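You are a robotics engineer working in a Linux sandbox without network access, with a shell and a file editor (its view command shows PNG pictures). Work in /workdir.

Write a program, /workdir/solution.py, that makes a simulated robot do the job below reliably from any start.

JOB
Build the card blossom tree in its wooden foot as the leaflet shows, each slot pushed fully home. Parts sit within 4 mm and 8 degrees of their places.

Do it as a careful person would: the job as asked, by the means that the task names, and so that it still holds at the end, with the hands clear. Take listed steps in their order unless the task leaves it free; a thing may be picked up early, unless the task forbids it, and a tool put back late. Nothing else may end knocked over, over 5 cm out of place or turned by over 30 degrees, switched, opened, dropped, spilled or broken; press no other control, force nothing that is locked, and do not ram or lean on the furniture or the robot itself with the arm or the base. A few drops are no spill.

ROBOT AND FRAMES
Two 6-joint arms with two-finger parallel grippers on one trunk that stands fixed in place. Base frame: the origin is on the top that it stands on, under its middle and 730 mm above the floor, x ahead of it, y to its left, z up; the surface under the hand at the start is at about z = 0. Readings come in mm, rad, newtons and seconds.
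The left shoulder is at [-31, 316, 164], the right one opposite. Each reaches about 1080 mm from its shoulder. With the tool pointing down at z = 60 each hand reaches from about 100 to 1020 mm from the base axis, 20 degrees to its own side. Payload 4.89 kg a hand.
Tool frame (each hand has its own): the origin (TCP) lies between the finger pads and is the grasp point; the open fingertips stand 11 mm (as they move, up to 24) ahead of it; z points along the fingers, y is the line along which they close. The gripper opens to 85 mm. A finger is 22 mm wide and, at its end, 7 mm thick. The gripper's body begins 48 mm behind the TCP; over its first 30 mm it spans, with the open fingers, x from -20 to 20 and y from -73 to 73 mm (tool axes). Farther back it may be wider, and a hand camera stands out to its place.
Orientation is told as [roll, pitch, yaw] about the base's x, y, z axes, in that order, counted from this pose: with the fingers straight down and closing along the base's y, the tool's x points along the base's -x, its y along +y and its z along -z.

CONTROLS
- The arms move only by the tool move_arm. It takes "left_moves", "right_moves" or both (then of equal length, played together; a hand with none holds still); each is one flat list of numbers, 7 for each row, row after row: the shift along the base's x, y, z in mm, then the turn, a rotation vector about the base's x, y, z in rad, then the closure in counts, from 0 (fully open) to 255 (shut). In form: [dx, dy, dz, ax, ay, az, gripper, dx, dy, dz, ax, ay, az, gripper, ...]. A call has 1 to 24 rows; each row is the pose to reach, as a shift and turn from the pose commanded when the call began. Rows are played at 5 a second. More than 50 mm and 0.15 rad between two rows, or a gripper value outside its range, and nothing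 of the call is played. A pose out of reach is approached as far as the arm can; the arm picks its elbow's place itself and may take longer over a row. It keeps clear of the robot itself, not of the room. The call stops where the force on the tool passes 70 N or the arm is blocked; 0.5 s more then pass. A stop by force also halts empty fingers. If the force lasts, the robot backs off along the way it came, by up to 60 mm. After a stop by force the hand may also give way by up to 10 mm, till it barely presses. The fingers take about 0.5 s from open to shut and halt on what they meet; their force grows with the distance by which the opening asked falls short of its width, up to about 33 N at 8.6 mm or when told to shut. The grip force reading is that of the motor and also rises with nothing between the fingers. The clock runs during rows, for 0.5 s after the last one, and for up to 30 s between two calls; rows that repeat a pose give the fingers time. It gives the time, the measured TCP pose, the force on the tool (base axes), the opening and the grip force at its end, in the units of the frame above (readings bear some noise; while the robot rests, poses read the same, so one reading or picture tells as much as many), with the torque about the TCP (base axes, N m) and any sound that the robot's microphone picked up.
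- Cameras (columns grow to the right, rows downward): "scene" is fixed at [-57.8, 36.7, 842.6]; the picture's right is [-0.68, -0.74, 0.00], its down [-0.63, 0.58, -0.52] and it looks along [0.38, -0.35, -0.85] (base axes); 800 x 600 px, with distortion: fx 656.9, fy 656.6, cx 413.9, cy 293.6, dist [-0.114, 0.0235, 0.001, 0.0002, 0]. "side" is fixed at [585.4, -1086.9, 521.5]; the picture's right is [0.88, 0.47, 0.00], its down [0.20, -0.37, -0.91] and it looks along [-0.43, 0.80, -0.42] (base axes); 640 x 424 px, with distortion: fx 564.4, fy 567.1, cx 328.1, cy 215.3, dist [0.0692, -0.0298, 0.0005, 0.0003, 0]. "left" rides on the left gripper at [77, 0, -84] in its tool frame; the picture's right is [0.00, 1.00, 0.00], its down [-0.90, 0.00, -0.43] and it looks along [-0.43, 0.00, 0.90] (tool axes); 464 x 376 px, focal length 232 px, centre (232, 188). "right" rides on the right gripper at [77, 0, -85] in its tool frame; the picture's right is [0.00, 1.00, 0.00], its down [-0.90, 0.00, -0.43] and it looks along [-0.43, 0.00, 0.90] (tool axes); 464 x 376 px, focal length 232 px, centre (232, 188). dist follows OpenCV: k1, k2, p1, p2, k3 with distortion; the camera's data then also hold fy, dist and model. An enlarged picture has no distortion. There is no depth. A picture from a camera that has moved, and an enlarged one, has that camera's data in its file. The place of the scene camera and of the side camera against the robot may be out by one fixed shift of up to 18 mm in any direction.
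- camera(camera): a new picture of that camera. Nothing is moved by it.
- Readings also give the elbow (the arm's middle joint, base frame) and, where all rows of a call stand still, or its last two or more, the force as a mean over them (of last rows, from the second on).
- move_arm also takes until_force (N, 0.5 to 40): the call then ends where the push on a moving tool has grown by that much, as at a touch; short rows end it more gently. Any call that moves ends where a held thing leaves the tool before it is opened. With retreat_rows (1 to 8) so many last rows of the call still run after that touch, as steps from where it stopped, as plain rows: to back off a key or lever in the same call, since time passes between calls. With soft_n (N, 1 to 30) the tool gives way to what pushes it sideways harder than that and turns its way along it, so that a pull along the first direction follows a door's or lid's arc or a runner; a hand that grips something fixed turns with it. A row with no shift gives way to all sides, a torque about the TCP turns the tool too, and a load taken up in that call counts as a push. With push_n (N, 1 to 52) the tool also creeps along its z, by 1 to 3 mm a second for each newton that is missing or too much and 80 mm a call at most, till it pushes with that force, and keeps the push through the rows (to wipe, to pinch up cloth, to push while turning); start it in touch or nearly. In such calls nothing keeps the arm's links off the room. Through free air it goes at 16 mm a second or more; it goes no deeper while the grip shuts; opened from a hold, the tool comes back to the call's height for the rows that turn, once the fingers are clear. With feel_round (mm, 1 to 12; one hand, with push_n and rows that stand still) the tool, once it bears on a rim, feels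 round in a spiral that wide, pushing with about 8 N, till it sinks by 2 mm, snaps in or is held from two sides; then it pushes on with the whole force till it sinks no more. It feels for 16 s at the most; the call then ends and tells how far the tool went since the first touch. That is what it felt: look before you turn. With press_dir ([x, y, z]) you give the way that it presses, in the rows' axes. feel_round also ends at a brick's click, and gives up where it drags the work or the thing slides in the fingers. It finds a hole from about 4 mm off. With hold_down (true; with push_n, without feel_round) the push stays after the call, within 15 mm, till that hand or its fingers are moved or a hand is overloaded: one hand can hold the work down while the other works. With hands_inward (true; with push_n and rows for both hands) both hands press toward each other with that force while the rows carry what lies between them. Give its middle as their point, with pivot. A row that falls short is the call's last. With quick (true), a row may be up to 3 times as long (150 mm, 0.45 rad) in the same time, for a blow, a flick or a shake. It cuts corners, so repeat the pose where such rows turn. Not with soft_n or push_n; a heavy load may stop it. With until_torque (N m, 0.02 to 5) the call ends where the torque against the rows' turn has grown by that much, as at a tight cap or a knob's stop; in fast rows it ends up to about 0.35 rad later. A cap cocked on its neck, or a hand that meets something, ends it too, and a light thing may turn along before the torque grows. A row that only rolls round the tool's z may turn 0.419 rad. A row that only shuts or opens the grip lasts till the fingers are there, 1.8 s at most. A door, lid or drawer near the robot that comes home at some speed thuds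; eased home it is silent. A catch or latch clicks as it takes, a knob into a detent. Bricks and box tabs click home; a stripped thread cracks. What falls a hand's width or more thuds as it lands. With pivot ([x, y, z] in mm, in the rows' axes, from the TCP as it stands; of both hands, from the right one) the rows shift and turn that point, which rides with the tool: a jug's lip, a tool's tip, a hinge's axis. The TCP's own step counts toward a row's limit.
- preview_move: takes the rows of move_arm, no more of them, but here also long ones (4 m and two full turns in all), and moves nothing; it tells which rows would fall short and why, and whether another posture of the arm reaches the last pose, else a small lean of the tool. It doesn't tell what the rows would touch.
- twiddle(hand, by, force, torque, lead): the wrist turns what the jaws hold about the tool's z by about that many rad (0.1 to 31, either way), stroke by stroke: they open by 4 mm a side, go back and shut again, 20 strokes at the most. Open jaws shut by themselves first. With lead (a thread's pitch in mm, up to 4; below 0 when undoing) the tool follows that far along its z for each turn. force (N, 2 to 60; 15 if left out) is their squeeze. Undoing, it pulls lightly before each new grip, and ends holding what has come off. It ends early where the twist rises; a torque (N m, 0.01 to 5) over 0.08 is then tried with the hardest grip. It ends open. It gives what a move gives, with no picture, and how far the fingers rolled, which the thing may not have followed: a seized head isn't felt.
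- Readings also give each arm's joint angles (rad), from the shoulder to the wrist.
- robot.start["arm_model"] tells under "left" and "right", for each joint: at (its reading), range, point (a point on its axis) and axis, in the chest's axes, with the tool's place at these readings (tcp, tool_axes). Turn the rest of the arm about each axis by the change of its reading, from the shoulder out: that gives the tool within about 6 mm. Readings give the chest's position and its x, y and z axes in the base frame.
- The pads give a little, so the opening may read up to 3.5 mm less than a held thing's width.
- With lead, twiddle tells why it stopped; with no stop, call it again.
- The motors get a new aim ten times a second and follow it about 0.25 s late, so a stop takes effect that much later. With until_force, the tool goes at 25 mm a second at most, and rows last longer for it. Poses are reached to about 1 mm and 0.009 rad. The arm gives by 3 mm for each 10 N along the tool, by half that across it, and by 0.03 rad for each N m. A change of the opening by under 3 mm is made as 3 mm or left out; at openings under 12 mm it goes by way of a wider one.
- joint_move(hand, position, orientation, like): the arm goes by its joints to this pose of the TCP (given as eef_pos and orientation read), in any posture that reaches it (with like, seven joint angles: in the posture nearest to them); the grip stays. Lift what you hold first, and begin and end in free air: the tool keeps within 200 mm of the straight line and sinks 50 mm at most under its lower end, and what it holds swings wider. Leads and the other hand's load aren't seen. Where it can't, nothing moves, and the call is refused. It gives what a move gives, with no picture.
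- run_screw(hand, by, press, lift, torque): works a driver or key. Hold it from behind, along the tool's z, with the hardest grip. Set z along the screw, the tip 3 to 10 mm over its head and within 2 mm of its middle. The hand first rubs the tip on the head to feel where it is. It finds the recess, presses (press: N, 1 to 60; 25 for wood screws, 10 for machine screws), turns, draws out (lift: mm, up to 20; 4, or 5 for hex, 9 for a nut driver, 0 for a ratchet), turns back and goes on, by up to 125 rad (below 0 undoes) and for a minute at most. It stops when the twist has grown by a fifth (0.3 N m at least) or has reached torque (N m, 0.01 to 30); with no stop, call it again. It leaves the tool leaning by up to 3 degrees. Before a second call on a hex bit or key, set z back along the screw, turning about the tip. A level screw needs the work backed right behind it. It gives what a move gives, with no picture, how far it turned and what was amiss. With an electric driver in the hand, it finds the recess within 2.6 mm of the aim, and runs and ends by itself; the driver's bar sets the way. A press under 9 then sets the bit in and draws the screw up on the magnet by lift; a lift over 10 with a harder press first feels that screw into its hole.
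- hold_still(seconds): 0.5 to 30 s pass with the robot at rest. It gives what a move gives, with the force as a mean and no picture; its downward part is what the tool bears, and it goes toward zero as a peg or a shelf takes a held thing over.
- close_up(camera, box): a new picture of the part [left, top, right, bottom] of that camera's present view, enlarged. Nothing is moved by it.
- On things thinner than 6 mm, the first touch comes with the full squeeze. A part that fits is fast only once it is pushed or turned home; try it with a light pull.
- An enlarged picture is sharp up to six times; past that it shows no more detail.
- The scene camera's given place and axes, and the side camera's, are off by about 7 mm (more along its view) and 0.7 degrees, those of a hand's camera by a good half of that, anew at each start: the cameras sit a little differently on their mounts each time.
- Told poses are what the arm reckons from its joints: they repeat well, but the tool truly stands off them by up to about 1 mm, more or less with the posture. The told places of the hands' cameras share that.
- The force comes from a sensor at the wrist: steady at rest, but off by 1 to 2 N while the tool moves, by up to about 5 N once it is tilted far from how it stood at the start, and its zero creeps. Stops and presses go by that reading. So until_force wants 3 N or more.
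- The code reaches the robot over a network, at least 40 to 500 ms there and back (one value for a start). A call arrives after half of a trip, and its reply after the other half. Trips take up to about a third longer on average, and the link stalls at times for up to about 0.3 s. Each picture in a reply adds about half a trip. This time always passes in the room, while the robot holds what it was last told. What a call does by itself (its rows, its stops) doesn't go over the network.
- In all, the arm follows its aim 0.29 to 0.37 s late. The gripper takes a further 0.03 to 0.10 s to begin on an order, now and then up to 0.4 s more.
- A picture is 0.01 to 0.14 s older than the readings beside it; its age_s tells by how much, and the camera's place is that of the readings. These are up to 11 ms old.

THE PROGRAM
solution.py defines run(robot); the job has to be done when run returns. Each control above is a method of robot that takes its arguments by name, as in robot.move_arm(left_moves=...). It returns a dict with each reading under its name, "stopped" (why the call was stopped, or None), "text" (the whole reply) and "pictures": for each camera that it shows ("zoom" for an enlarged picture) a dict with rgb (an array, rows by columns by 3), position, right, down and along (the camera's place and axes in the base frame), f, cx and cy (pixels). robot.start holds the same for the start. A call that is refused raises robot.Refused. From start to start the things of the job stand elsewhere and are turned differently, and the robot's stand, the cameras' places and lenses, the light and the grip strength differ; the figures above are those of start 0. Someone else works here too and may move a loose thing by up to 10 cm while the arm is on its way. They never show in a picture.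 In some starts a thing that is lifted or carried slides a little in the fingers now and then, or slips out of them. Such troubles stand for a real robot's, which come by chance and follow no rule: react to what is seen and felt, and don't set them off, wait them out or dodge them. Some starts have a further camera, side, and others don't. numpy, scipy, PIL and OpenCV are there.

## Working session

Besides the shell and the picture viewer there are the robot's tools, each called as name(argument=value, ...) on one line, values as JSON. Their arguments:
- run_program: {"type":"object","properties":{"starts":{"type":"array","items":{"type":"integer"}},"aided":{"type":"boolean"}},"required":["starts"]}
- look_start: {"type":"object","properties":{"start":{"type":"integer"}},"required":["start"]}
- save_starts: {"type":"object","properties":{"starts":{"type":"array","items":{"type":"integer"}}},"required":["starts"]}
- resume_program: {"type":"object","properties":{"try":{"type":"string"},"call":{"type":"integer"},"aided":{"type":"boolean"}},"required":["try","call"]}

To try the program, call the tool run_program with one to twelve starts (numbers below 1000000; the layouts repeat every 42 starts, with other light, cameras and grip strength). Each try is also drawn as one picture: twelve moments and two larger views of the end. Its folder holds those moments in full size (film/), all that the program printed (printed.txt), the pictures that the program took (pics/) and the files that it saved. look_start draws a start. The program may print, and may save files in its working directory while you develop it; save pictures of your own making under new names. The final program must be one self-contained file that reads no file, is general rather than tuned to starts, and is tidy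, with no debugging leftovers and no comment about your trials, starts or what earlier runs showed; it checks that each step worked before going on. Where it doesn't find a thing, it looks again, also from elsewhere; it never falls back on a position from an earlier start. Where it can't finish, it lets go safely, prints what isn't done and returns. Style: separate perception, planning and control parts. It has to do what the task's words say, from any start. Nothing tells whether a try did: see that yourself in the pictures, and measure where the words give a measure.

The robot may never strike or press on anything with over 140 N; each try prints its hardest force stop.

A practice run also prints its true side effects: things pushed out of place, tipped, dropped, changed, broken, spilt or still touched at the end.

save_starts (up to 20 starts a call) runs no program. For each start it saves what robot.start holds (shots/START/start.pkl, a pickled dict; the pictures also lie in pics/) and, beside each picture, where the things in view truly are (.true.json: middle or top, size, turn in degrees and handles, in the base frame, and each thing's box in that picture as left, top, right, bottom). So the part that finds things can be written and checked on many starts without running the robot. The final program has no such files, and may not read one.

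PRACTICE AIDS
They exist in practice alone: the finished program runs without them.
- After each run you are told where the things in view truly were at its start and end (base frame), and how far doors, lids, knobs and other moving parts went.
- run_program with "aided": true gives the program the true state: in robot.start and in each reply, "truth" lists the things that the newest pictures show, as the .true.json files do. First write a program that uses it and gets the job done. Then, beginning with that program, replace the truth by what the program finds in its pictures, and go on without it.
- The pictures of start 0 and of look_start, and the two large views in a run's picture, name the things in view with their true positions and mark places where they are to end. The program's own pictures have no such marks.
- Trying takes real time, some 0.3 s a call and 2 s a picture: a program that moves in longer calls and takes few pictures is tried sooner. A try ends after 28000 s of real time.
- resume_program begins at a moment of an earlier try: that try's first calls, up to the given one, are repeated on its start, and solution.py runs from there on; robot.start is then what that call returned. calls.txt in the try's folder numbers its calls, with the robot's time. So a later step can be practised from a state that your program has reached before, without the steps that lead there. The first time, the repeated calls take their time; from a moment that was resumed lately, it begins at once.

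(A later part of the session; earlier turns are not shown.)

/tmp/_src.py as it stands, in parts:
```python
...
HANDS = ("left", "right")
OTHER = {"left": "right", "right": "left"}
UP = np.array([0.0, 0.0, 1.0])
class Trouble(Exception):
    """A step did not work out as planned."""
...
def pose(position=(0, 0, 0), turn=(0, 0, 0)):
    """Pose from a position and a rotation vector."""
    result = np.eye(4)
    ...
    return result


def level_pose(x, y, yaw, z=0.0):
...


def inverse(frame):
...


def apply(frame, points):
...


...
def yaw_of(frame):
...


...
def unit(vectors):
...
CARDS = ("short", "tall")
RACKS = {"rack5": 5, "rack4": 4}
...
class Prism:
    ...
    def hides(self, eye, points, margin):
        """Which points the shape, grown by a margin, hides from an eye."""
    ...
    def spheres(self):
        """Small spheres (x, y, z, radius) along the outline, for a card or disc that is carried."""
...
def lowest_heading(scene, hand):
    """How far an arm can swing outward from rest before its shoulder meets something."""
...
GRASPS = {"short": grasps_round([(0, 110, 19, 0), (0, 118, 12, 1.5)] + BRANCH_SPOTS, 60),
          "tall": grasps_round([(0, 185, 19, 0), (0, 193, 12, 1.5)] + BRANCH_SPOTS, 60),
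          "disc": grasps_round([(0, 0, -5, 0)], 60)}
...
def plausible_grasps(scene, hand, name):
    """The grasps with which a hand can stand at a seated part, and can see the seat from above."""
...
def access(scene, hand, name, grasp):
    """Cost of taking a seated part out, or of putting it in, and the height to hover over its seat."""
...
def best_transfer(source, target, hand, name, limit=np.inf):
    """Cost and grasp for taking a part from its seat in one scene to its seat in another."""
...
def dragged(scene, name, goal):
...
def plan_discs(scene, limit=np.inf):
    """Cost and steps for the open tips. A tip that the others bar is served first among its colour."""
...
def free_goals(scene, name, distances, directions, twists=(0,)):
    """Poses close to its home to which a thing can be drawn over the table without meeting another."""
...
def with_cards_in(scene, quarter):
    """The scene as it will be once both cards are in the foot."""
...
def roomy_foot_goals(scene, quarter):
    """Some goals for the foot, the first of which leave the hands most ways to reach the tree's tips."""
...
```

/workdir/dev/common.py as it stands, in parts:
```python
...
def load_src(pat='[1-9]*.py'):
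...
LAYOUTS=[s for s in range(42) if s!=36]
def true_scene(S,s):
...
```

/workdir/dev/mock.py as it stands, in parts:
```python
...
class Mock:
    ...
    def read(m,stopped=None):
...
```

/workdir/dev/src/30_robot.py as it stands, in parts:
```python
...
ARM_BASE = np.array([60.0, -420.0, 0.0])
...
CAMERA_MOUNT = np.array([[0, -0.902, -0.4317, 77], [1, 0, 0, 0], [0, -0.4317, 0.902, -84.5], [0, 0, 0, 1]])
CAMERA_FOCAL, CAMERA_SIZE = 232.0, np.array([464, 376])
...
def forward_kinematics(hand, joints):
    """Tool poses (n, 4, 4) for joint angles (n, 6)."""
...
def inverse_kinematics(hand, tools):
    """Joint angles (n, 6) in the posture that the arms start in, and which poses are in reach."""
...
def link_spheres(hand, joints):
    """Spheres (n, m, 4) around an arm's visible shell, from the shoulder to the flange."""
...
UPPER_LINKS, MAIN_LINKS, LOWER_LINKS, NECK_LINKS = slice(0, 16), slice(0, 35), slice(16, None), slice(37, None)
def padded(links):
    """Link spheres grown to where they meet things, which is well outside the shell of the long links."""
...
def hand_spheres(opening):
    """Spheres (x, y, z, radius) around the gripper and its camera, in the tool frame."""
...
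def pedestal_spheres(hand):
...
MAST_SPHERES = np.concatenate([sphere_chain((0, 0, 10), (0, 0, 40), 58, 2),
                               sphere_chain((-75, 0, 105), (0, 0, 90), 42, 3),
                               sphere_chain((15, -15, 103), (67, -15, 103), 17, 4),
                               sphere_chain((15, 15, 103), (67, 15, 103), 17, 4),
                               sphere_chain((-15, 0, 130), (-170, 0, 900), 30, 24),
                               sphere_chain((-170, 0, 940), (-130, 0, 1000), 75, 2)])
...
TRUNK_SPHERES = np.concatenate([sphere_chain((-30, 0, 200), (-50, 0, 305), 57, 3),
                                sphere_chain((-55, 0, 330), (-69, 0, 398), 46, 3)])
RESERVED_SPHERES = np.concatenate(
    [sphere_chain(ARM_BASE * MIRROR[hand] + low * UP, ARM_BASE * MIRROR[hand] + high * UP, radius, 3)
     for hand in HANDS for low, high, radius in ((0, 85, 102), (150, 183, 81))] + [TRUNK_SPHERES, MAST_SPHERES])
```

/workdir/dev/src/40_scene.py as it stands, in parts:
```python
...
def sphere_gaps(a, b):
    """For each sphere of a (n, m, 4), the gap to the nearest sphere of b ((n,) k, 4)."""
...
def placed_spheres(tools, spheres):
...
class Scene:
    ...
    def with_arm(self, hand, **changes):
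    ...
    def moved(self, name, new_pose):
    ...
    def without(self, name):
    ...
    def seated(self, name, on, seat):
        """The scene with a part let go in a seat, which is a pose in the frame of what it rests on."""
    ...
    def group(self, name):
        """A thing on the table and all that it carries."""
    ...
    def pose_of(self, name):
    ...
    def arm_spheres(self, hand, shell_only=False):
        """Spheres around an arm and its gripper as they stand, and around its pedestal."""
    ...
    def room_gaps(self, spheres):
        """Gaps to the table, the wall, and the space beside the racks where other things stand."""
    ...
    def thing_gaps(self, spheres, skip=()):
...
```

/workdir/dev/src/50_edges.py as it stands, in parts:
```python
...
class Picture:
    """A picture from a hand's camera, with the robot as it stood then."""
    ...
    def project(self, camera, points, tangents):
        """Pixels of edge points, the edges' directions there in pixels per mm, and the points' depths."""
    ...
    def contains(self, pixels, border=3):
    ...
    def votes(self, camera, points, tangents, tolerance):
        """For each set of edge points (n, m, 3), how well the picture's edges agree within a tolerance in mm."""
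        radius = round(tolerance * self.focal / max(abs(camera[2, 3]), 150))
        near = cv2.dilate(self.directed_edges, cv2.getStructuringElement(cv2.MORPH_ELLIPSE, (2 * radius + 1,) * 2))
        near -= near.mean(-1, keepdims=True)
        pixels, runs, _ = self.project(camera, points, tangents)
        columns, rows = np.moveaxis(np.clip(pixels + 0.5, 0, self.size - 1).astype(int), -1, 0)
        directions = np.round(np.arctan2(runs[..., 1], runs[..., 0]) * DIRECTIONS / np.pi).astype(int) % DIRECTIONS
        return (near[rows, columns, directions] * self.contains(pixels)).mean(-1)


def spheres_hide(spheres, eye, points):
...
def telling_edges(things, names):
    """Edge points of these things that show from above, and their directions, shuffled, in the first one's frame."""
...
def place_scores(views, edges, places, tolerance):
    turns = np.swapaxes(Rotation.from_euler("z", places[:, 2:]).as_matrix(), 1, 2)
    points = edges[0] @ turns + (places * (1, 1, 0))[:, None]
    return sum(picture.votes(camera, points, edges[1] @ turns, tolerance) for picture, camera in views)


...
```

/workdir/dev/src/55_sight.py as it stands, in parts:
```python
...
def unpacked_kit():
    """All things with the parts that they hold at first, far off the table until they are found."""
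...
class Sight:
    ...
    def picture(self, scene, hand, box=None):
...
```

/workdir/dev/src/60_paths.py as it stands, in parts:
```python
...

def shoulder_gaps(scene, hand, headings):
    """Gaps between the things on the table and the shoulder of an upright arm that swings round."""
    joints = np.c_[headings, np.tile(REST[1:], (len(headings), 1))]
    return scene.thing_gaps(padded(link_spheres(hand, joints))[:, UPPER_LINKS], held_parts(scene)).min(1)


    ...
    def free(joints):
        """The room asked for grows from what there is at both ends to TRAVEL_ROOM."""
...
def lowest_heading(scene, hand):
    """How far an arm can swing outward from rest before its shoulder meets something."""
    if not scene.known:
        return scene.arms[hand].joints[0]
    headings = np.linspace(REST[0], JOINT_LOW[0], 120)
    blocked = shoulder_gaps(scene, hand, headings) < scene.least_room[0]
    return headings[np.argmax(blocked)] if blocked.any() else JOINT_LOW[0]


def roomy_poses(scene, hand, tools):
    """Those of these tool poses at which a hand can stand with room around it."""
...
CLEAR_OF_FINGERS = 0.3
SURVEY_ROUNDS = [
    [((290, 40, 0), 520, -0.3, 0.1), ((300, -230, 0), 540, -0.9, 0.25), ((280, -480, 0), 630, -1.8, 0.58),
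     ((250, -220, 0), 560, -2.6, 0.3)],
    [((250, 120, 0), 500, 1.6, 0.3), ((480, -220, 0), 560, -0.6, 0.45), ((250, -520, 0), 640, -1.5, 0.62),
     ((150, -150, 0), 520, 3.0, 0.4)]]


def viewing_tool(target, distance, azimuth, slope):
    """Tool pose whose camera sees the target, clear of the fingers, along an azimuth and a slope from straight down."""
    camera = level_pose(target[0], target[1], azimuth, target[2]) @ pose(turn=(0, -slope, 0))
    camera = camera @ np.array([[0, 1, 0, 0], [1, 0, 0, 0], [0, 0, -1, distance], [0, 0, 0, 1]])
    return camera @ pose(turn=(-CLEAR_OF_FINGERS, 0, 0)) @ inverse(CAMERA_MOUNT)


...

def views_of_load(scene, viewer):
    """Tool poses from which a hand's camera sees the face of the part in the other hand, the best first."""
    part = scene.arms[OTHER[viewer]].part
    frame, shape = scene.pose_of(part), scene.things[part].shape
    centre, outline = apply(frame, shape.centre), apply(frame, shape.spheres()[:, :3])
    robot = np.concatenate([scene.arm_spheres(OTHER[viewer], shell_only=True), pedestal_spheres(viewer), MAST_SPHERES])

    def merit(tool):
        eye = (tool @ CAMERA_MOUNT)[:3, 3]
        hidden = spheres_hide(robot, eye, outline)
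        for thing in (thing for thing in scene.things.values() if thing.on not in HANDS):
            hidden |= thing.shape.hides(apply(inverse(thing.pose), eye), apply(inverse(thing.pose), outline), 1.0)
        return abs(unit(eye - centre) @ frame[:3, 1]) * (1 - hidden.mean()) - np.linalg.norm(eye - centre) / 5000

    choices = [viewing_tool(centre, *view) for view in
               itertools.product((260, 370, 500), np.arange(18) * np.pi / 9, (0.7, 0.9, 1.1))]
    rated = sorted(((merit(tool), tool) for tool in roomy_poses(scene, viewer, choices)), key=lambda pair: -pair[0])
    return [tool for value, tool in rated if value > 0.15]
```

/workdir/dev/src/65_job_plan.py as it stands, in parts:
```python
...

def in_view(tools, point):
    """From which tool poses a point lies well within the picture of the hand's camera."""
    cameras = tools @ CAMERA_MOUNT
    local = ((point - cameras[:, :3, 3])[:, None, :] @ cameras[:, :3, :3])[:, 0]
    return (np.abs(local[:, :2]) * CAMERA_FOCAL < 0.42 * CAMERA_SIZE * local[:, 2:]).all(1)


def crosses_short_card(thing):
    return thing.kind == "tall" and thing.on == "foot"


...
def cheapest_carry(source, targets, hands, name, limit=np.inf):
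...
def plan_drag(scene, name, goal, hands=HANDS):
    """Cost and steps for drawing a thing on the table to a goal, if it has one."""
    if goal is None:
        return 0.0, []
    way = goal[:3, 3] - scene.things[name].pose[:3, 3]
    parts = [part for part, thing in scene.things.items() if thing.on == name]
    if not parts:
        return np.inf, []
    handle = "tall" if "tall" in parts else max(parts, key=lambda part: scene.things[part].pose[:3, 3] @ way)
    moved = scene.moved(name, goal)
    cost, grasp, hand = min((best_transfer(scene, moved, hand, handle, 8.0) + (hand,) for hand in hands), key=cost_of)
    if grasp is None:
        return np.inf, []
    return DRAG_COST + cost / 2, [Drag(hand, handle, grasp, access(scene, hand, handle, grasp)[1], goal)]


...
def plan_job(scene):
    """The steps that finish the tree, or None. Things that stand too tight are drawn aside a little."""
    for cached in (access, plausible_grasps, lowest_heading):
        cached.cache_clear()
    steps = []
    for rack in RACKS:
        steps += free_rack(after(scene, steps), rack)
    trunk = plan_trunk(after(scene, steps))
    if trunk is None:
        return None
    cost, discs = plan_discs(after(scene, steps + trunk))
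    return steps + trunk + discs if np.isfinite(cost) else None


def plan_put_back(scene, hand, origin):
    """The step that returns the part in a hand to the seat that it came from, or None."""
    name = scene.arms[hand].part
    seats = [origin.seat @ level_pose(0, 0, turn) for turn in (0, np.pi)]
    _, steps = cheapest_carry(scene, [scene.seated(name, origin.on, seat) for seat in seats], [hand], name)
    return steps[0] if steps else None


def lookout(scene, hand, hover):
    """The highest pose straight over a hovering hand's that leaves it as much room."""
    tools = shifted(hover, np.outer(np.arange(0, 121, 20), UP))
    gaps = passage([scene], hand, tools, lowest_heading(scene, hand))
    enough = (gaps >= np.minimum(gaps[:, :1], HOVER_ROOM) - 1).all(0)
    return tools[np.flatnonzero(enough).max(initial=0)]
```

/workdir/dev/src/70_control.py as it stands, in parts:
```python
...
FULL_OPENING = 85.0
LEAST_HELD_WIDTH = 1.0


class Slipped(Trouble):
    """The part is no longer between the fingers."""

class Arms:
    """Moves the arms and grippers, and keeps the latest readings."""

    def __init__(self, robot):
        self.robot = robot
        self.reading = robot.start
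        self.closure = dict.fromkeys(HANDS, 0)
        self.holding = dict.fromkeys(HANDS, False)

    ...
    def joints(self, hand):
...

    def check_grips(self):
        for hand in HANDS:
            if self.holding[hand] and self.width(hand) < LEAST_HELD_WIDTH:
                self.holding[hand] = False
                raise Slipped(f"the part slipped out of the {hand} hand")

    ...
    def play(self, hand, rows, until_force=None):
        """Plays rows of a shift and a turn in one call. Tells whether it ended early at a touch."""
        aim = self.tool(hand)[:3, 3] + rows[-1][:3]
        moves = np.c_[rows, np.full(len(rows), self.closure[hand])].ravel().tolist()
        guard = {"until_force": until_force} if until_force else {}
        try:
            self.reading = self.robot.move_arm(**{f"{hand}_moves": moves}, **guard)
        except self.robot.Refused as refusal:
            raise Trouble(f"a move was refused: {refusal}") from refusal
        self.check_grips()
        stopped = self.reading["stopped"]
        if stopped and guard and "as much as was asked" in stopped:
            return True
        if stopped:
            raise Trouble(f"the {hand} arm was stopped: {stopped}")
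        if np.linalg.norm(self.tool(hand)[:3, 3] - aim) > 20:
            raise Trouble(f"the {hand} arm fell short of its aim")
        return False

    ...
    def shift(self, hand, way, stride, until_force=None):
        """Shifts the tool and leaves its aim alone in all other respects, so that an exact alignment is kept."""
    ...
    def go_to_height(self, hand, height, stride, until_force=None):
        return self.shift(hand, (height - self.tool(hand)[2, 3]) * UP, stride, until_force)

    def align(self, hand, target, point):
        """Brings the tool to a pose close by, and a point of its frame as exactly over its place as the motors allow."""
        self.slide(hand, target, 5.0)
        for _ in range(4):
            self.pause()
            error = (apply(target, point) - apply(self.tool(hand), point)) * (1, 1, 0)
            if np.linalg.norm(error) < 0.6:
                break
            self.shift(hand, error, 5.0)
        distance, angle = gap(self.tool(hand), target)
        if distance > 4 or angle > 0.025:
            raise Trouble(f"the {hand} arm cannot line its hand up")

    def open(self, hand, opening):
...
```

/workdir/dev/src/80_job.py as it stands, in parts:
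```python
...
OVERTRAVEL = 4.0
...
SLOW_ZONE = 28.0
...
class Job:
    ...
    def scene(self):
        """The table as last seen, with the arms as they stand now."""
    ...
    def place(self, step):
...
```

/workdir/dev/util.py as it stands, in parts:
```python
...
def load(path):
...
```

```bash
cd /workdir/dev; export OMP_NUM_THREADS=1 OPENBLAS_NUM_THREADS=1; cat > t_why.py <<'E'
from common import *
S=load_src('[1-46]*.py'); from S import *
def parts(sc,hand,joints,touching=()):
    arm=sc.arms[hand]; tools=forward_kinematics(hand,joints); shell=link_spheres(hand,joints); links=padded(shell); gr=placed_spheres(tools,hand_spheres(arm.opening)); oa=pedestal_spheres(OTHER[hand])
    return {'Lthing':sc.thing_gaps(links).min(1)-8,'Lroom':sc.room_gaps(links).min(1)-8,'Lped':sphere_gaps(links,oa).min(1)-8,'Lmast':sphere_gaps(shell,MAST_SPHERES).min(1)-8,'Lneck':np.minimum(sphere_gaps(shell[:,NECK_LINKS],links[:,UPPER_LINKS]),sphere_gaps(shell[:,NECK_LINKS],pedestal_spheres(hand))).min(1),'Lres':sphere_gaps(shell[:,LOWER_LINKS],TRUNK_SPHERES).min(1)-2,
      'Gthing':sc.thing_gaps(gr).min(1)-2,'Groom':sc.room_gaps(gr).min(1)-2,'Gres':sphere_gaps(gr,RESERVED_SPHERES).min(1)-2,'Gown':np.minimum(sphere_gaps(gr,shell[:,MAIN_LINKS])-29,sphere_gaps(gr,pedestal_spheres(hand))-16).min(1)-2}
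def why(sc,name):
    th=sc.things[name]; G=GRASPS[th.kind]; o=[]
    for hand in HANDS:
        tools=th.pose@np.array([g.tool for g in G]); j,ok=inverse_kinematics(hand,tools)
        if not ok.any(): o.append(hand[0]+':noIK'); continue
        P=parts(sc.with_arm(hand,opening=17.),hand,j); P['head']=(j[:,0]-lowest_heading(sc,hand))*200
        M=np.array(list(P.values())); w=np.where(ok,M.min(0),-999); b=w.argmax(); T=G[b].tool
        best=min(g.cost+access(sc,hand,name,g)[0] for g in plausible_grasps(sc,hand,name)) if plausible_grasps(sc,hand,name) else np.inf
        o.append(f"{hand[0]}:{w[b]:.0f}{list(P)[M[:,b].argmin()]}@{round(np.degrees(np.arctan2(-T[0,2],-T[2,2])))}/{best:.0f}")
    return ' '.join(o)
if __name__=='__main__':
  for s in map(int,sys.argv[1:]):
    sc,d=true_scene(S,s); f=sc.things['foot'].pose; st=sc.things['stand'].pose
    print(s,'foot',f[:2,3].round(),round(np.degrees(yaw_of(f))),'dist',np.linalg.norm(f[:3,3]-ARM_BASE).round(),'stand',st[:2,3].round(),round(np.degrees(yaw_of(st))),'racks',sc.things['rack5'].pose[:2,3].round(),sc.things['rack4'].pose[:2,3].round(),'lowest',lowest_heading(sc,'right'))
    for c in CARDS: print('   ',c,why(sc,c), '| alone',why(sc.without([k for k in CARDS if k!=c][0]),c))
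    for g in [None]+roomy_foot_goals(sc,0)[:4]:
        m=dragged(sc,'foot',g); print('  goal',m.things['foot'].pose[:2,3].round(),round(np.degrees(yaw_of(m.things['foot'].pose))))
        for q in (0,1):
            t=with_cards_in(m,q); print('    q',q,'short',why(t.without('tall'),'short'),'tall',why(t,'tall'),'discs',plan_discs(t)[0])
E
python t_why.py 31
```

```text
31 foot [ 232. -357.] -2 dist 183.0 stand [ 209. -572.] -58 racks [ 210. -206.] [298. -64.] lowest -1.1773109243697482
    short l:-50Gres@-45/inf r:-14head@60/inf | alone l:-50Gres@-45/inf r:4Gthing@45/1
    tall l:-14Lres@-30/inf r:4Gthing@60/9 | alone l:-14Lres@-30/inf r:4Gthing@60/9
  goal [ 232. -357.] -2
    q 0 short l:4Gthing@0/0 r:-59head@60/inf tall l:4Gthing@60/0 r:4Gthing@60/3 discs inf
    q 1 short l:4Gthing@30/0 r:4Gthing@30/1 tall l:4Gthing@15/0 r:-59head@-60/inf discs inf
  goal [ 263. -328.] 18
    q 0 short l:4Gthing@15/0 r:4Gthing@-15/0 tall l:4Gthing@15/0 r:4Gthing@15/0 discs 22.557323342606338
    q 1 short l:4Gthing@0/0 r:4Gthing@15/0 tall l:4Gthing@-15/0 r:4Gthing@15/0 discs 20.769235301798652
  goal [ 249. -319.] 18
    q 0 short l:4Gthing@0/0 r:4Gthing@15/1 tall l:4Gthing@0/0 r:4Gthing@30/1 discs 19.360706735348625
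    q 1 short l:4Gthing@-15/0 r:4Gthing@-15/0 tall l:4Gthing@0/0 r:4Gthing@-30/1 discs 19.150890900401436
  goal [ 263. -328.] -22
    q 0 short l:4Gthing@15/0 r:4Gthing@-15/7 tall l:4Gthing@45/0 r:4Gthing@15/1 discs 9.841663722267882
    q 1 short l:4Gthing@45/0 r:4Gthing@15/0 tall l:4Gthing@15/0 r:4Gthing@15/2 discs 9.841663722267832
  goal [ 271. -342.] 18
    q 0 short l:4Gthing@-45/0 r:4Gthing@15/0 tall l:4Gthing@60/0 r:4Gthing@15/0 discs inf
    q 1 short l:4Gthing@45/0 r:4Gthing@60/0 tall l:4Gthing@30/0 r:4Gthing@-15/0 discs inf
```

```bash
cd /workdir; ls shots/31/pics; python -c "
import cv2,numpy as np,glob
a=cv2.imread('shots/31/pics/000_scene.png'); b=cv2.resize(cv2.imread('shots/31/pics/000_right.png'),(740,600)); cv2.imwrite('/tmp/m.png',np.hstack([a,b]))"
```

```text
000_left.json
000_left.png
000_left.true.json
000_right.json
000_right.png
000_right.true.json
000_scene.json
000_scene.png
000_scene.true.json
000_side.json
000_side.png
000_side.true.json
```

View /tmp/m.png

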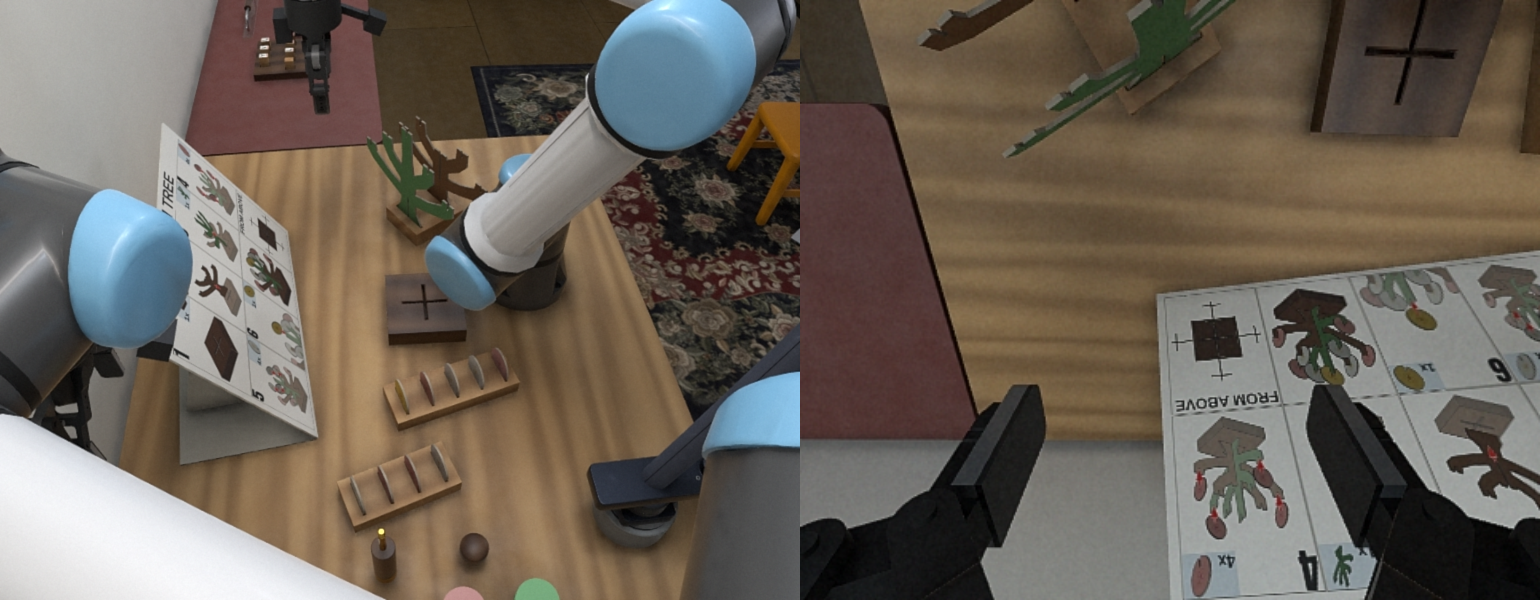

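```bash
cd /workdir/dev; export OMP_NUM_THREADS=1 OPENBLAS_NUM_THREADS=1; cat > /tmp/a.py <<'E'
import sys; sys.path.insert(0,'/workdir/dev')
from t_why import *
sc,d=true_scene(S,31)
for g in free_goals(sc,'stand',[42],np.arange(8)*np.pi/4,(0,0.35,-0.35)):
    m=sc.moved('stand',g)
    print((g-sc.things['stand'].pose)[:2,3].round(),round(np.degrees(yaw_of(g))),[round(best_transfer(sc,m,h,'tall')[0],1) for h in HANDS],'short',why(m,'short'),'tall',why(m,'tall'))
E
python /tmp/a.py
```

```text
[ 22. -36.] -58 [inf, np.float64(9.2)] short l:-53Lres@-30/inf r:4Gthing@60/4 tall l:-21Lres@-15/inf r:4Gthing@15/0
[ 22. -36.] -38 [inf, np.float64(9.2)] short l:-95Lped@-60/inf r:4Gthing@45/4 tall l:-57Lres@-30/inf r:4Gthing@-15/0
[ 22. -36.] -78 [inf, np.float64(9.2)] short l:-14Gres@-30/inf r:4Gthing@30/6 tall l:4Gthing@-45/10 r:4Gthing@60/0
[41. -9.] -58 [inf, np.float64(9.2)] short l:-43Lres@-15/inf r:4Gthing@45/9 tall l:3Lres@-30/18 r:4Gthing@30/0
[41. -9.] -38 [inf, np.float64(9.2)] short l:-79Lres@-45/inf r:4Gthing@60/4 tall l:-35Lres@-15/inf r:4Gthing@60/0
[41. -9.] -78 [inf, np.float64(9.2)] short l:-1Lres@-45/inf r:-10Lthing@60/inf tall l:4Gthing@-60/8 r:5Gthing@0/0
[36. 22.] -58 [inf, inf] short l:-28Lres@-30/inf r:-23head@60/inf tall l:4Gthing@-15/9 r:1Lthing@60/inf
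[36. 22.] -38 [inf, np.float64(9.2)] short l:-66Gres@-30/inf r:4Gthing@60/6 tall l:-23Lres@-30/inf r:4Gthing@60/1
[36. 22.] -78 [inf, inf] short l:4Gthing@-30/9 r:-60head@60/inf tall l:4Gthing@-60/3 r:4Gthing@-15/2
[ 9. 41.] -78 [inf, inf] short l:-13Lres@-45/inf r:-52Gown@-60/inf tall l:4Gthing@-30/2 r:4Gthing@-30/7
[-36. -22.] -58 [inf, np.float64(9.2)] short l:-66Gres@-30/inf r:4Gthing@60/10 tall l:-35Lres@-30/inf r:4Gthing@60/2
[-36. -22.] -38 [inf, np.float64(9.2)] short l:-92Lres@-45/inf r:4Gthing@0/4 tall l:-59Gres@-30/inf r:4Gthing@15/0
[-36. -22.] -78 [inf, inf] short l:-51Gres@-30/inf r:-40head@60/inf tall l:-3Lres@-45/inf r:-13Lthing@60/inf
[ -9. -41.] -58 [inf, np.float64(9.2)] short l:-65Lres@-30/inf r:4Gthing@45/4 tall l:-35Lres@-15/inf r:5Gthing@45/0
[ -9. -41.] -38 [inf, np.float64(9.2)] short l:-91Lres@-45/inf r:4Gthing@30/4 tall l:-68Lres@-30/inf r:4Gthing@0/0
[ -9. -41.] -78 [inf, np.float64(9.2)] short l:-40Lres@-30/inf r:-6Lthing@60/inf tall l:4Lres@-30/13 r:4Gthing@30/0
```

```bash
cd /workdir/dev; cat t_views.py t_survey.py vis.py | head -120
```

```text
from common import *
S=load_src('[1-46]*.py'); from S import *
import S as M
exec(open('src/50_edges.py').read().split('def twist_of')[0].split('\n\n\n')[-2],M.__dict__)
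for s in map(int,sys.argv[1:]):
    sc,d=true_scene(S,s)
    for h in HANDS: sc=sc.with_arm(h,joints=REST,opening=17.)
    u=replace(sc,known=False).with_arm('left',joints=np.r_[-2.8,REST[1:]])
    o=[[len(roomy_poses(u,'left',viewing_tool(*v))) for v in r] for r in SURVEY_ROUNDS]
    T=sc.things; mid=0.65*T['foot'].pose[:3,3]+0.35*T['rack5'].pose[:3,3]+30*UP
    o.append([len(views_around(sc,h,mid,((240,300,380,450),(380,450,300)),0.3)) for h in HANDS])
    steps=plan_job(sc); n=[]; cur=sc
    for st in steps:
        if type(st) is Pick: g=st.grasp; cur=cur.taken(st.hand,st.part,inverse(g.tool))
        if isinstance(st,Place):
            hold=cur.arms[st.hand].hold; tool=shifted(cur.things[st.on].pose@st.seat@inverse(hold),st.rise*UP)
            at=cur.with_arm(st.hand,joints=inverse_kinematics(st.hand,tool)[0][0]); V=views_of_load(at,OTHER[st.hand])
            n.append(f"{st.hand[0]}{len(V)}/{lookout(at,st.hand,tool)[2,3]-tool[2,3]:.0f}")
        cur=after(cur,[st])
    o.append(len(views_around(cur,'left',cur.things['foot'].pose[:3,3]+120*UP,[(300,400,520)],0.8)))
    print(s,*o,*n,flush=True)
from vis import *
for run in sys.argv[1:]:
    D=dataset(run); true=next(sc for e,sc,p in D if sc.things).things
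    first=next(i for i,(e,_,_) in enumerate(D) if e['root'])
    P=[p for e,sc,p in D[:8]]; sight=S.Sight(None); sc=S.Scene(S.unpacked_kit(),D[0][1].arms,known=False); t=time.time(); o=[]
    _s=sight.fit; sco=[]
    def fit(things,names,*a): f=_s(things,names,*a); sco.append(round(f.score(names),2)); return f
    sight.fit=fit
    for root in ('rack5','rack4','stand','foot','leaflet'):
        sco.clear(); sc=sight.find_anywhere(sc,root,P[::2]) or sc; per={'foot':np.pi/2,'stand':7}.get(root,np.pi)
        d=S.inverse(true[root].pose)@sc.things[root].pose; o.append(f"{root}:{np.linalg.norm(d[:2,3]):.0f}/{np.degrees(S.wrap(S.yaw_of(d),per)):.0f}{[float(x) for x in (sco[:2] if root=='stand' else sco)]}")
    t1=time.time()-t
    sc=sight.calibrate(sc,'left',[p for e,_,p in D[:first] if e['hand']=='left'])
    f=_s(sc.things,[],P,()); f.pictures=P; f.slack=[np.eye(4)]*8; T=np.array([S.disc_tint(f,n) for n,t in sc.things.items() if t.kind=='disc']); C=np.array([t.colour for t in sc.things.values() if t.colour]); o.append(' '.join(f'{c[0]}{T[C==c].min(0).round(2)}{T[C==c].max(0).round(2)}' for c in ('pink','white','yellow')))
    print(run[4:],round(t1),round(time.time()-t-t1),*o,''.join(t.colour[0] for t in sc.things.values() if t.colour),flush=True)
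import sys; sys.path.insert(0,'/workdir/dev')
from common import *
from util import load,pics
from mont import mont
import numpy as np,cv2
np.set_printoptions(precision=2,suppress=True,linewidth=200)
S=load_src('[1-5]*.py')
def with_seats(sc):
    T=dict(sc.things)
    for n,t in T.items():
        if t.on in T and t.seat is None:
            rel=S.inverse(T[t.on].pose)@t.pose
            if t.on in S.RACKS: c=[S.rack_seat(t.on,i) for i in range(S.RACKS[t.on])]
            elif t.on=='stand': c=[S.stand_seat(i) for i in(0,1)]
            elif t.on=='foot': c=[S.foot_seat(i) for i in range(4)]
            else: c=[rel]
            T[n]=S.replace(t,seat=min(c,key=lambda m:S.gap(m,rel)[0]+30*S.gap(m,rel)[1]))
        if t.on in S.HANDS: T[n]=S.replace(t,pose=sc.pose_of(n))
    return S.replace(sc,things=T)
def dataset(run):
    L=pickle.load(open(f'/workdir/runs/{run}/log.pkl','rb')); P=[p for p in pics(run+'/') if '/000_' not in p] or [p for p in sorted(glob.glob(f'/workdir/runs/{run}/pics/*.png')) if '/000_' not in p]
    out=[]
    for e,p in zip(L,P):
        sc=with_seats(log_scene(S,e)); c=load(p); pic=S.Picture(c,e['hand'],sc); pic.rgb=c['rgb']; pic.path=p
        out.append((e,sc,pic))
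    return out
def overlay(pic,camera,things,names=None,scale=2,spread=0.8):
    im=cv2.resize(pic.rgb[:,:,::-1],None,fx=scale,fy=scale,interpolation=cv2.INTER_CUBIC)
    for n in names or things:
        t=things[n]; m=pic.visible_edges(camera,things,n)
        if not m.any(): continue
        P=S.apply(t.pose,t.shape.edges.points[m]); T=t.shape.edges.tangents[m]@t.pose[:3,:3].T
        px,runs,d=pic.project(camera,P,T); nr=S.unit(runs[:,::-1]*(1,-1)); off,su=pic.edge_offsets(px,nr,np.full(len(px),spread))
        for p,s in zip(px,su):
            cv2.circle(im,tuple(np.round(((p+0.5)*scale-0.5)*16).astype(int).tolist()),int(8*scale),(0,255,0) if s>0.5 else (0,0,255),-1,cv2.LINE_AA,4)
    return im
```

```bash
cd /workdir/dev; export OMP_NUM_THREADS=1 OPENBLAS_NUM_THREADS=1; python - <<'E'
p='src/65_job_plan.py'; s=open(p).read()
s=s.replace("handle, 8.0) + (hand,)","handle, 12.0) + (hand,)"); open(p,'w').write(s)
p='src/60_paths.py'; s=open(p).read()
s=s.replace('''    if not scene.known:
        return scene.arms[hand].joints[0]
    headings''','''    headings'''); open(p,'w').write(s)
p='src/50_edges.py'; s=open(p).read()
s=s.replace('''        """For each set of edge points (n, m, 3), how well the picture's edges agree within a tolerance in mm."""''','''        """For each set of edge points (n, m, 3): how well edges agree within a tolerance in mm, and the share in view."""''')
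s=s.replace('''        return (near[rows, columns, directions] * self.contains(pixels)).mean(-1)''','''        inside = self.contains(pixels)
        return np.array([(near[rows, columns, directions] * inside).mean(-1), inside.mean(-1)])''')
s=s.replace('''    return sum(picture.votes(camera, points, edges[1] @ turns, tolerance) for picture, camera in views)''','''    votes, in_view = sum(picture.votes(camera, points, edges[1] @ turns, tolerance) for picture, camera in views)
    return votes / (in_view + 0.7)''')
open(p,'w').write(s)
E
cat > t_cover.py <<'E'
from v2 import *
def shares(views,sc):
    out={}
    for v in views:
        tool=S.viewing_tool(*v); j,ok=S.inverse_kinematics('left',tool); at=sc.with_arm('left',joints=j[0],opening=17.).with_arm('right',joints=S.REST)
        cam=tool@S.CAMERA_MOUNT; P=S.Picture(dict(rgb=np.zeros((376,464,3),np.uint8),right=cam[:3,0],down=cam[:3,1],along=cam[:3,2],position=cam[:3,3],f=232,cx=232,cy=188),'left',at)
        for r in S.ROOTS:
            e=S.telling_edges(sc.things,sc.group(r))[0][:80]; pts=S.apply(sc.things[r].pose,e)
            m=P.contains(P.project(cam,pts,pts)[0])&~S.spheres_hide(P.robot,cam[:3,3],pts)
            out.setdefault(r,[]).append(m.mean())
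    return out
if __name__=='__main__':
    rounds=eval(sys.argv[1]) if len(sys.argv)>1 else S.SURVEY_ROUNDS
    SC=[true_scene(S,s)[0] for s in LAYOUTS]
    for r in S.ROOTS: P=np.array([sc.things[r].pose[:2,3] for sc in SC]); print(r,P.min(0).round(),P.max(0).round())
    u=S.replace(SC[0],things=S.unpacked_kit(),known=False).with_arm('right',joints=S.REST).with_arm('left',opening=17.)
    for views in rounds:
        print('roomy',[len(S.roomy_poses(u,'left',S.viewing_tool(*v))) for v in views],[S.inverse_kinematics('left',S.viewing_tool(*v))[0][0][[0,5]].round(1).tolist() for v in views])
        R=[shares(views,sc) for sc in SC]
        for r in S.ROOTS:
            A=np.sort(np.array([x[r] for x in R]),axis=1)[:,::-1]; print(r,'best',np.sort(A[:,0])[:5],'second',np.sort(A[:,1])[:8],'mean per view',np.mean([x[r] for x in R],0))
E
python t_cover.py
```

```text
foot [  52. -454.] [370. -18.]
stand [ 169. -670.] [ 429. -203.]
rack5 [ 147. -315.] [372. 119.]
rack4 [ 172. -179.] [391. 247.]
leaflet [ 475. -410.] [617.  -9.]
roomy [1, 1, 1, 1] [[0.7, 0.4], [1.0, 0.1], [0.9, -0.9], [0.9, -1.7]]
foot best [1. 1. 1. 1. 1.] second [0.82 0.96 1.   1.   1.   1.   1.   1.  ] mean per view [0.99 0.97 0.66 0.99]
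stand best [0.99 1.   1.   1.   1.  ] second [0.88 0.9  0.95 0.97 0.99 1.   1.   1.  ] mean per view [0.34 0.9  0.97 0.99]
rack5 best [1. 1. 1. 1. 1.] second [0.28 0.33 0.78 0.78 0.81 0.81 0.85 0.91] mean per view [1.   0.76 0.07 0.92]
rack4 best [1. 1. 1. 1. 1.] second [0.   0.   0.03 0.03 0.04 0.06 0.06 0.11] mean per view [1.   0.44 0.   0.54]
leaflet best [0.61 0.62 0.64 0.64 0.65] second [0.56 0.56 0.59 0.59 0.59 0.59 0.59 0.6 ] mean per view [0.69 0.7  0.3  0.28]
roomy [1, 1, 1, 1] [[0.8, 2.4], [0.9, 0.3], [1.1, -0.4], [1.0, -2.3]]
foot best [0.82 0.84 0.85 0.86 0.86] second [0.   0.   0.   0.06 0.1  0.26 0.26 0.3 ] mean per view [0.04 0.73 0.48 0.79]
stand best [1. 1. 1. 1. 1.] second [0.07 0.1  0.14 0.19 0.25 0.26 0.38 0.49] mean per view [0.   0.8  0.95 0.23]
rack5 best [0.61 0.66 0.66 0.71 0.76] second [0.   0.04 0.06 0.17 0.23 0.24 0.24 0.25] mean per view [0.37 0.32 0.03 0.83]
rack4 best [0.7  0.81 0.91 0.94 0.96] second [0.01 0.03 0.15 0.25 0.39 0.44 0.45 0.45] mean per view [0.82 0.11 0.   0.77]
leaflet best [0.65 0.66 0.69 0.75 0.76] second [0.24 0.24 0.25 0.25 0.26 0.26 0.26 0.28] mean per view [0.15 0.85 0.31 0.  ]
```

```bash
cd /workdir/dev; export OMP_NUM_THREADS=1 OPENBLAS_NUM_THREADS=1; python t_cover.py "[[((290,60,0),520,-0.3,0.1),((320,-150,0),560,-0.5,0.25),((280,-480,0),630,-1.8,0.58),((260,-150,0),580,-2.7,0.2)],[((290,60,0),520,-0.3,0.1),((320,-170,0),560,-0.2,0.2),((280,-480,0),630,-1.8,0.58),((260,-130,0),600,3.1,0.1)]]" | tail -12
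```

```text
roomy [1, 1, 1, 1] [[0.7, 0.4], [1.0, 0.5], [0.9, -0.9], [0.9, -1.8]]
foot best [0.94 1.   1.   1.   1.  ] second [0.82 1.   1.   1.   1.   1.   1.   1.  ] mean per view [0.99 0.98 0.66 1.  ]
stand best [0.99 1.   1.   1.   1.  ] second [0.96 0.96 0.96 0.96 0.97 0.97 0.99 0.99] mean per view [0.29 0.94 0.97 0.97]
rack5 best [1. 1. 1. 1. 1.] second [0.93 0.93 1.   1.   1.   1.   1.   1.  ] mean per view [1.   0.95 0.07 0.97]
rack4 best [1. 1. 1. 1. 1.] second [0.57 0.75 0.85 0.96 0.99 0.99 1.   1.  ] mean per view [1.   0.87 0.   0.83]
leaflet best [0.62 0.64 0.69 0.7  0.7 ] second [0.54 0.55 0.59 0.59 0.6  0.6  0.6  0.6 ] mean per view [0.68 0.75 0.3  0.35]
roomy [1, 1, 1, 1] [[0.7, 0.4], [1.0, 0.8], [0.9, -0.9], [1.0, -2.2]]
foot best [0.95 1.   1.   1.   1.  ] second [0.82 1.   1.   1.   1.   1.   1.   1.  ] mean per view [0.99 0.95 0.66 1.  ]
stand best [0.96 0.96 0.96 0.99 1.  ] second [0.3  0.47 0.47 0.49 0.64 0.64 0.64 0.69] mean per view [0.29 0.82 0.97 0.74]
rack5 best [1. 1. 1. 1. 1.] second [1. 1. 1. 1. 1. 1. 1. 1.] mean per view [1.   0.96 0.07 1.  ]
rack4 best [1. 1. 1. 1. 1.] second [1. 1. 1. 1. 1. 1. 1. 1.] mean per view [1.   0.97 0.   1.  ]
leaflet best [0.7  0.7  0.71 0.72 0.72] second [0.54 0.55 0.59 0.59 0.6  0.6  0.6  0.6 ] mean per view [0.68 0.76 0.3  0.3 ]
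```

```bash
cd /workdir/dev; python - <<'E'
p='src/60_paths.py'; s=open(p).read()
a=s.index('SURVEY_ROUNDS = ['); b=s.index('def viewing_tool')
s=s[:a]+'''SURVEY_ROUNDS = [
    [((290, 60, 0), 520, -0.3, 0.1), ((320, -150, 0), 560, -0.5, 0.25), ((280, -480, 0), 630, -1.8, 0.58),
     ((260, -150, 0), 580, -2.7, 0.2)],
    [((250, 120, 0), 500, 1.6, 0.3), ((480, -220, 0), 560, -0.6, 0.45), ((250, -520, 0), 640, -1.5, 0.62),
     ((150, -150, 0), 520, 3.0, 0.4)]]


'''+s[b:]
a=s.index('def views_of_load')
s=s[:a]+'''def in_view(tools, points):
    """Whether points lie well within the picture of the hand's camera; one of the two may be many."""
    cameras = tools @ CAMERA_MOUNT
    local = ((points - cameras[..., :3, 3])[:, None, :] @ cameras[..., :3, :3])[:, 0]
    return (np.abs(local[:, :2]) * CAMERA_FOCAL < 0.42 * CAMERA_SIZE * local[:, 2:]).all(1)


def views_of_load(scene, viewer, root):
    """Tool poses that see the face of the part in the other hand and a thing beneath it, the best first."""
    part = scene.arms[OTHER[viewer]].part
    frame, shape, base = scene.pose_of(part), scene.things[part].shape, scene.things[root]
    centre, outline = apply(frame, shape.centre), apply(frame, shape.spheres()[:, :3])
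    corners = apply(base.pose, base.shape.footprint + (2 * base.shape.half[2] + 2) * UP)
    robot = np.concatenate([scene.arm_spheres(OTHER[viewer], shell_only=True), pedestal_spheres(viewer), MAST_SPHERES])

    def share_seen(tool, points):
        eye = (tool @ CAMERA_MOUNT)[:3, 3]
        hidden = ~in_view(tool, points) | spheres_hide(robot, eye, points)
        for thing in (thing for thing in scene.things.values() if thing.on not in HANDS):
            hidden |= thing.shape.hides(apply(inverse(thing.pose), eye), apply(inverse(thing.pose), points), 1.0)
        return 1 - hidden.mean()

    def merit(tool):
        way = (tool @ CAMERA_MOUNT)[:3, 3] - centre
        seen = share_seen(tool, outline) * (0.6 + 0.4 * share_seen(tool, corners))
        return abs(unit(way) @ frame[:3, 1]) * seen - np.linalg.norm(way) / 5000

    choices = [viewing_tool(0.6 * centre + 0.4 * base.pose[:3, 3], *view) for view in
               itertools.product((300, 400, 520), np.arange(18) * np.pi / 9, (0.6, 0.8, 1.0))]
    rated = sorted(((merit(tool), tool) for tool in roomy_poses(scene, viewer, choices)), key=lambda pair: -pair[0])
    return [tool for value, tool in rated if value > 0.15]
'''
open(p,'w').write(s)

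p='src/65_job_plan.py'; s=open(p).read()
a=s.index('def in_view'); b=s.index('def crosses_short_card'); s=s[:a]+s[b:]
s=s.replace('''    steps = []
    for rack in RACKS:
        steps += free_rack''','''    if any(card not in scene.things for card in CARDS):
        return None
    steps = []
    for rack in RACKS:
        steps += free_rack''')
a=s.index('def plan_put_back'); b=s.index('def lookout')
s=s[:a]+'''def plan_put_back(scene, hand, origin):
    """The step that returns the part in a hand to the seat that it came from, if there is a way."""
    name = scene.arms[hand].part
    seats = [origin.seat @ level_pose(0, 0, turn) for turn in (0, np.pi)]
    return cheapest_carry(scene, [scene.seated(name, origin.on, seat) for seat in seats], [hand], name)[1]


def plan_reseat(scene, name):
    """The steps that lift a part out of its seat and put it in anew."""
    return cheapest_carry(scene, [scene], HANDS, name)[1] if scene.group(name, whole=False) == [name] else []


def free_spots(scene, hand):
    """Tool poses that hold a hand's part just over a free spot of the table, the roomiest first."""
    arm = scene.arms[hand]
    height = 30 - scene.things[arm.part].shape.outline[:, 1].min()
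    places = itertools.product(range(100, 550, 75), range(-650, 100, 75), np.arange(6) * np.pi / 3)
    tools = roomy_poses(scene, hand, [level_pose(*place, height) @ inverse(arm.hold) for place in places])
    centres = np.array([thing.pose[:2, 3] for thing in scene.things.values() if thing.on is None])
    return sorted(tools, key=lambda tool: -np.linalg.norm(centres - (tool @ arm.hold)[:2, 3], axis=1).min())


'''+s[b:]
s=s.replace('''    return cheapest_carry(scene, [scene], HANDS, name)[1] if scene.group(name, whole=False) == [name] else []''','''    return cheapest_carry(scene, [scene], HANDS, name)[1]''')
open(p,'w').write(s)

p='src/70_control.py'; s=open(p).read()
s=s.replace('''class Arms:''','''class Bumped(Trouble):
    """An arm met something where the way should have been free."""


class Arms:''',1)
s=s.replace('''        guard = {"until_force": until_force} if until_force else {}
''','''        guard = {"until_force": until_force} if until_force else {}
        was_leaning = self.leaning()
''')
s=s.replace('''            raise Trouble(f"the {hand} arm was stopped: {stopped}")
''','''            raise Bumped(f"the {hand} arm was stopped: {stopped}")
        if self.leaning() and not was_leaning:
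            raise Bumped(f"the {hand} arm touched something")
''')
s=s.replace('''    def check_grips(self):''','''    def height(self, hand):
        return self.reading[f"{hand}_eef_pos"][2]

    def leaning(self):
        return "leant on" in self.reading["text"]

    def check_grips(self):''')
s=s.replace("(height - self.tool(hand)[2, 3]) * UP","(height - self.height(hand)) * UP")
s=s.replace('''    def align(self''','''    def push_down(self, hand, home, force):
        """Lowers the tool a little past a height, or until it is stopped twice at the same place."""
        if not self.go_to_height(hand, home + SLOW_ZONE, 3.0, force):
            self.go_to_height(hand, home - OVERTRAVEL, 1.45, force)
        stop = np.inf
        while home + 1.5 < self.height(hand) < stop - 1.5:
            stop = self.height(hand)
            self.shift(hand, 3 * UP, 3.0)
            self.go_to_height(hand, home - OVERTRAVEL, 1.45, force)

    def align(self''')
s=s.replace("LEAST_HELD_WIDTH = 1.0\n","LEAST_HELD_WIDTH = 1.0\nSLOW_ZONE = 28.0\nOVERTRAVEL = 4.0\n")
open(p,'w').write(s)
E
python - <<'E'
import pickle
d=pickle.load(open('/workdir/shots/0/start.pkl','rb')); print(d.keys()); print(d.get('text','NO TEXT')[:300])
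E
```

```text
dict_keys(['stopped', 'text', 'clock', 'left_eef_pos', 'left_orientation', 'left_contact_force', 'left_ft_torque', 'left_width', 'left_grip_force', 'left_joint angles', 'left_elbow', 'right_eef_pos', 'right_orientation', 'right_contact_force', 'right_ft_torque', 'right_width', 'right_grip_force', 'right_joint angles', 'right_elbow', 'chest position', 'chest axes', 'pictures', 'arm_model'])
clock: 0.0
left_eef_pos: [386.7, -42.3, 348.6]
left_orientation: [-0.002, -0.002, 0.002]
left_contact_force: [0.0, 0.0, 0.0]
left_ft_torque: [0.0, 0.0, 0.0]
left_width: 85.1
left_grip_force: 0.0
left_joint angles: [0.717, 0.134, 0.0, 1.422, 1.56, 1.571, 0.717]
left_elbow: [98.0, 377.1, 584.8]
right_
```

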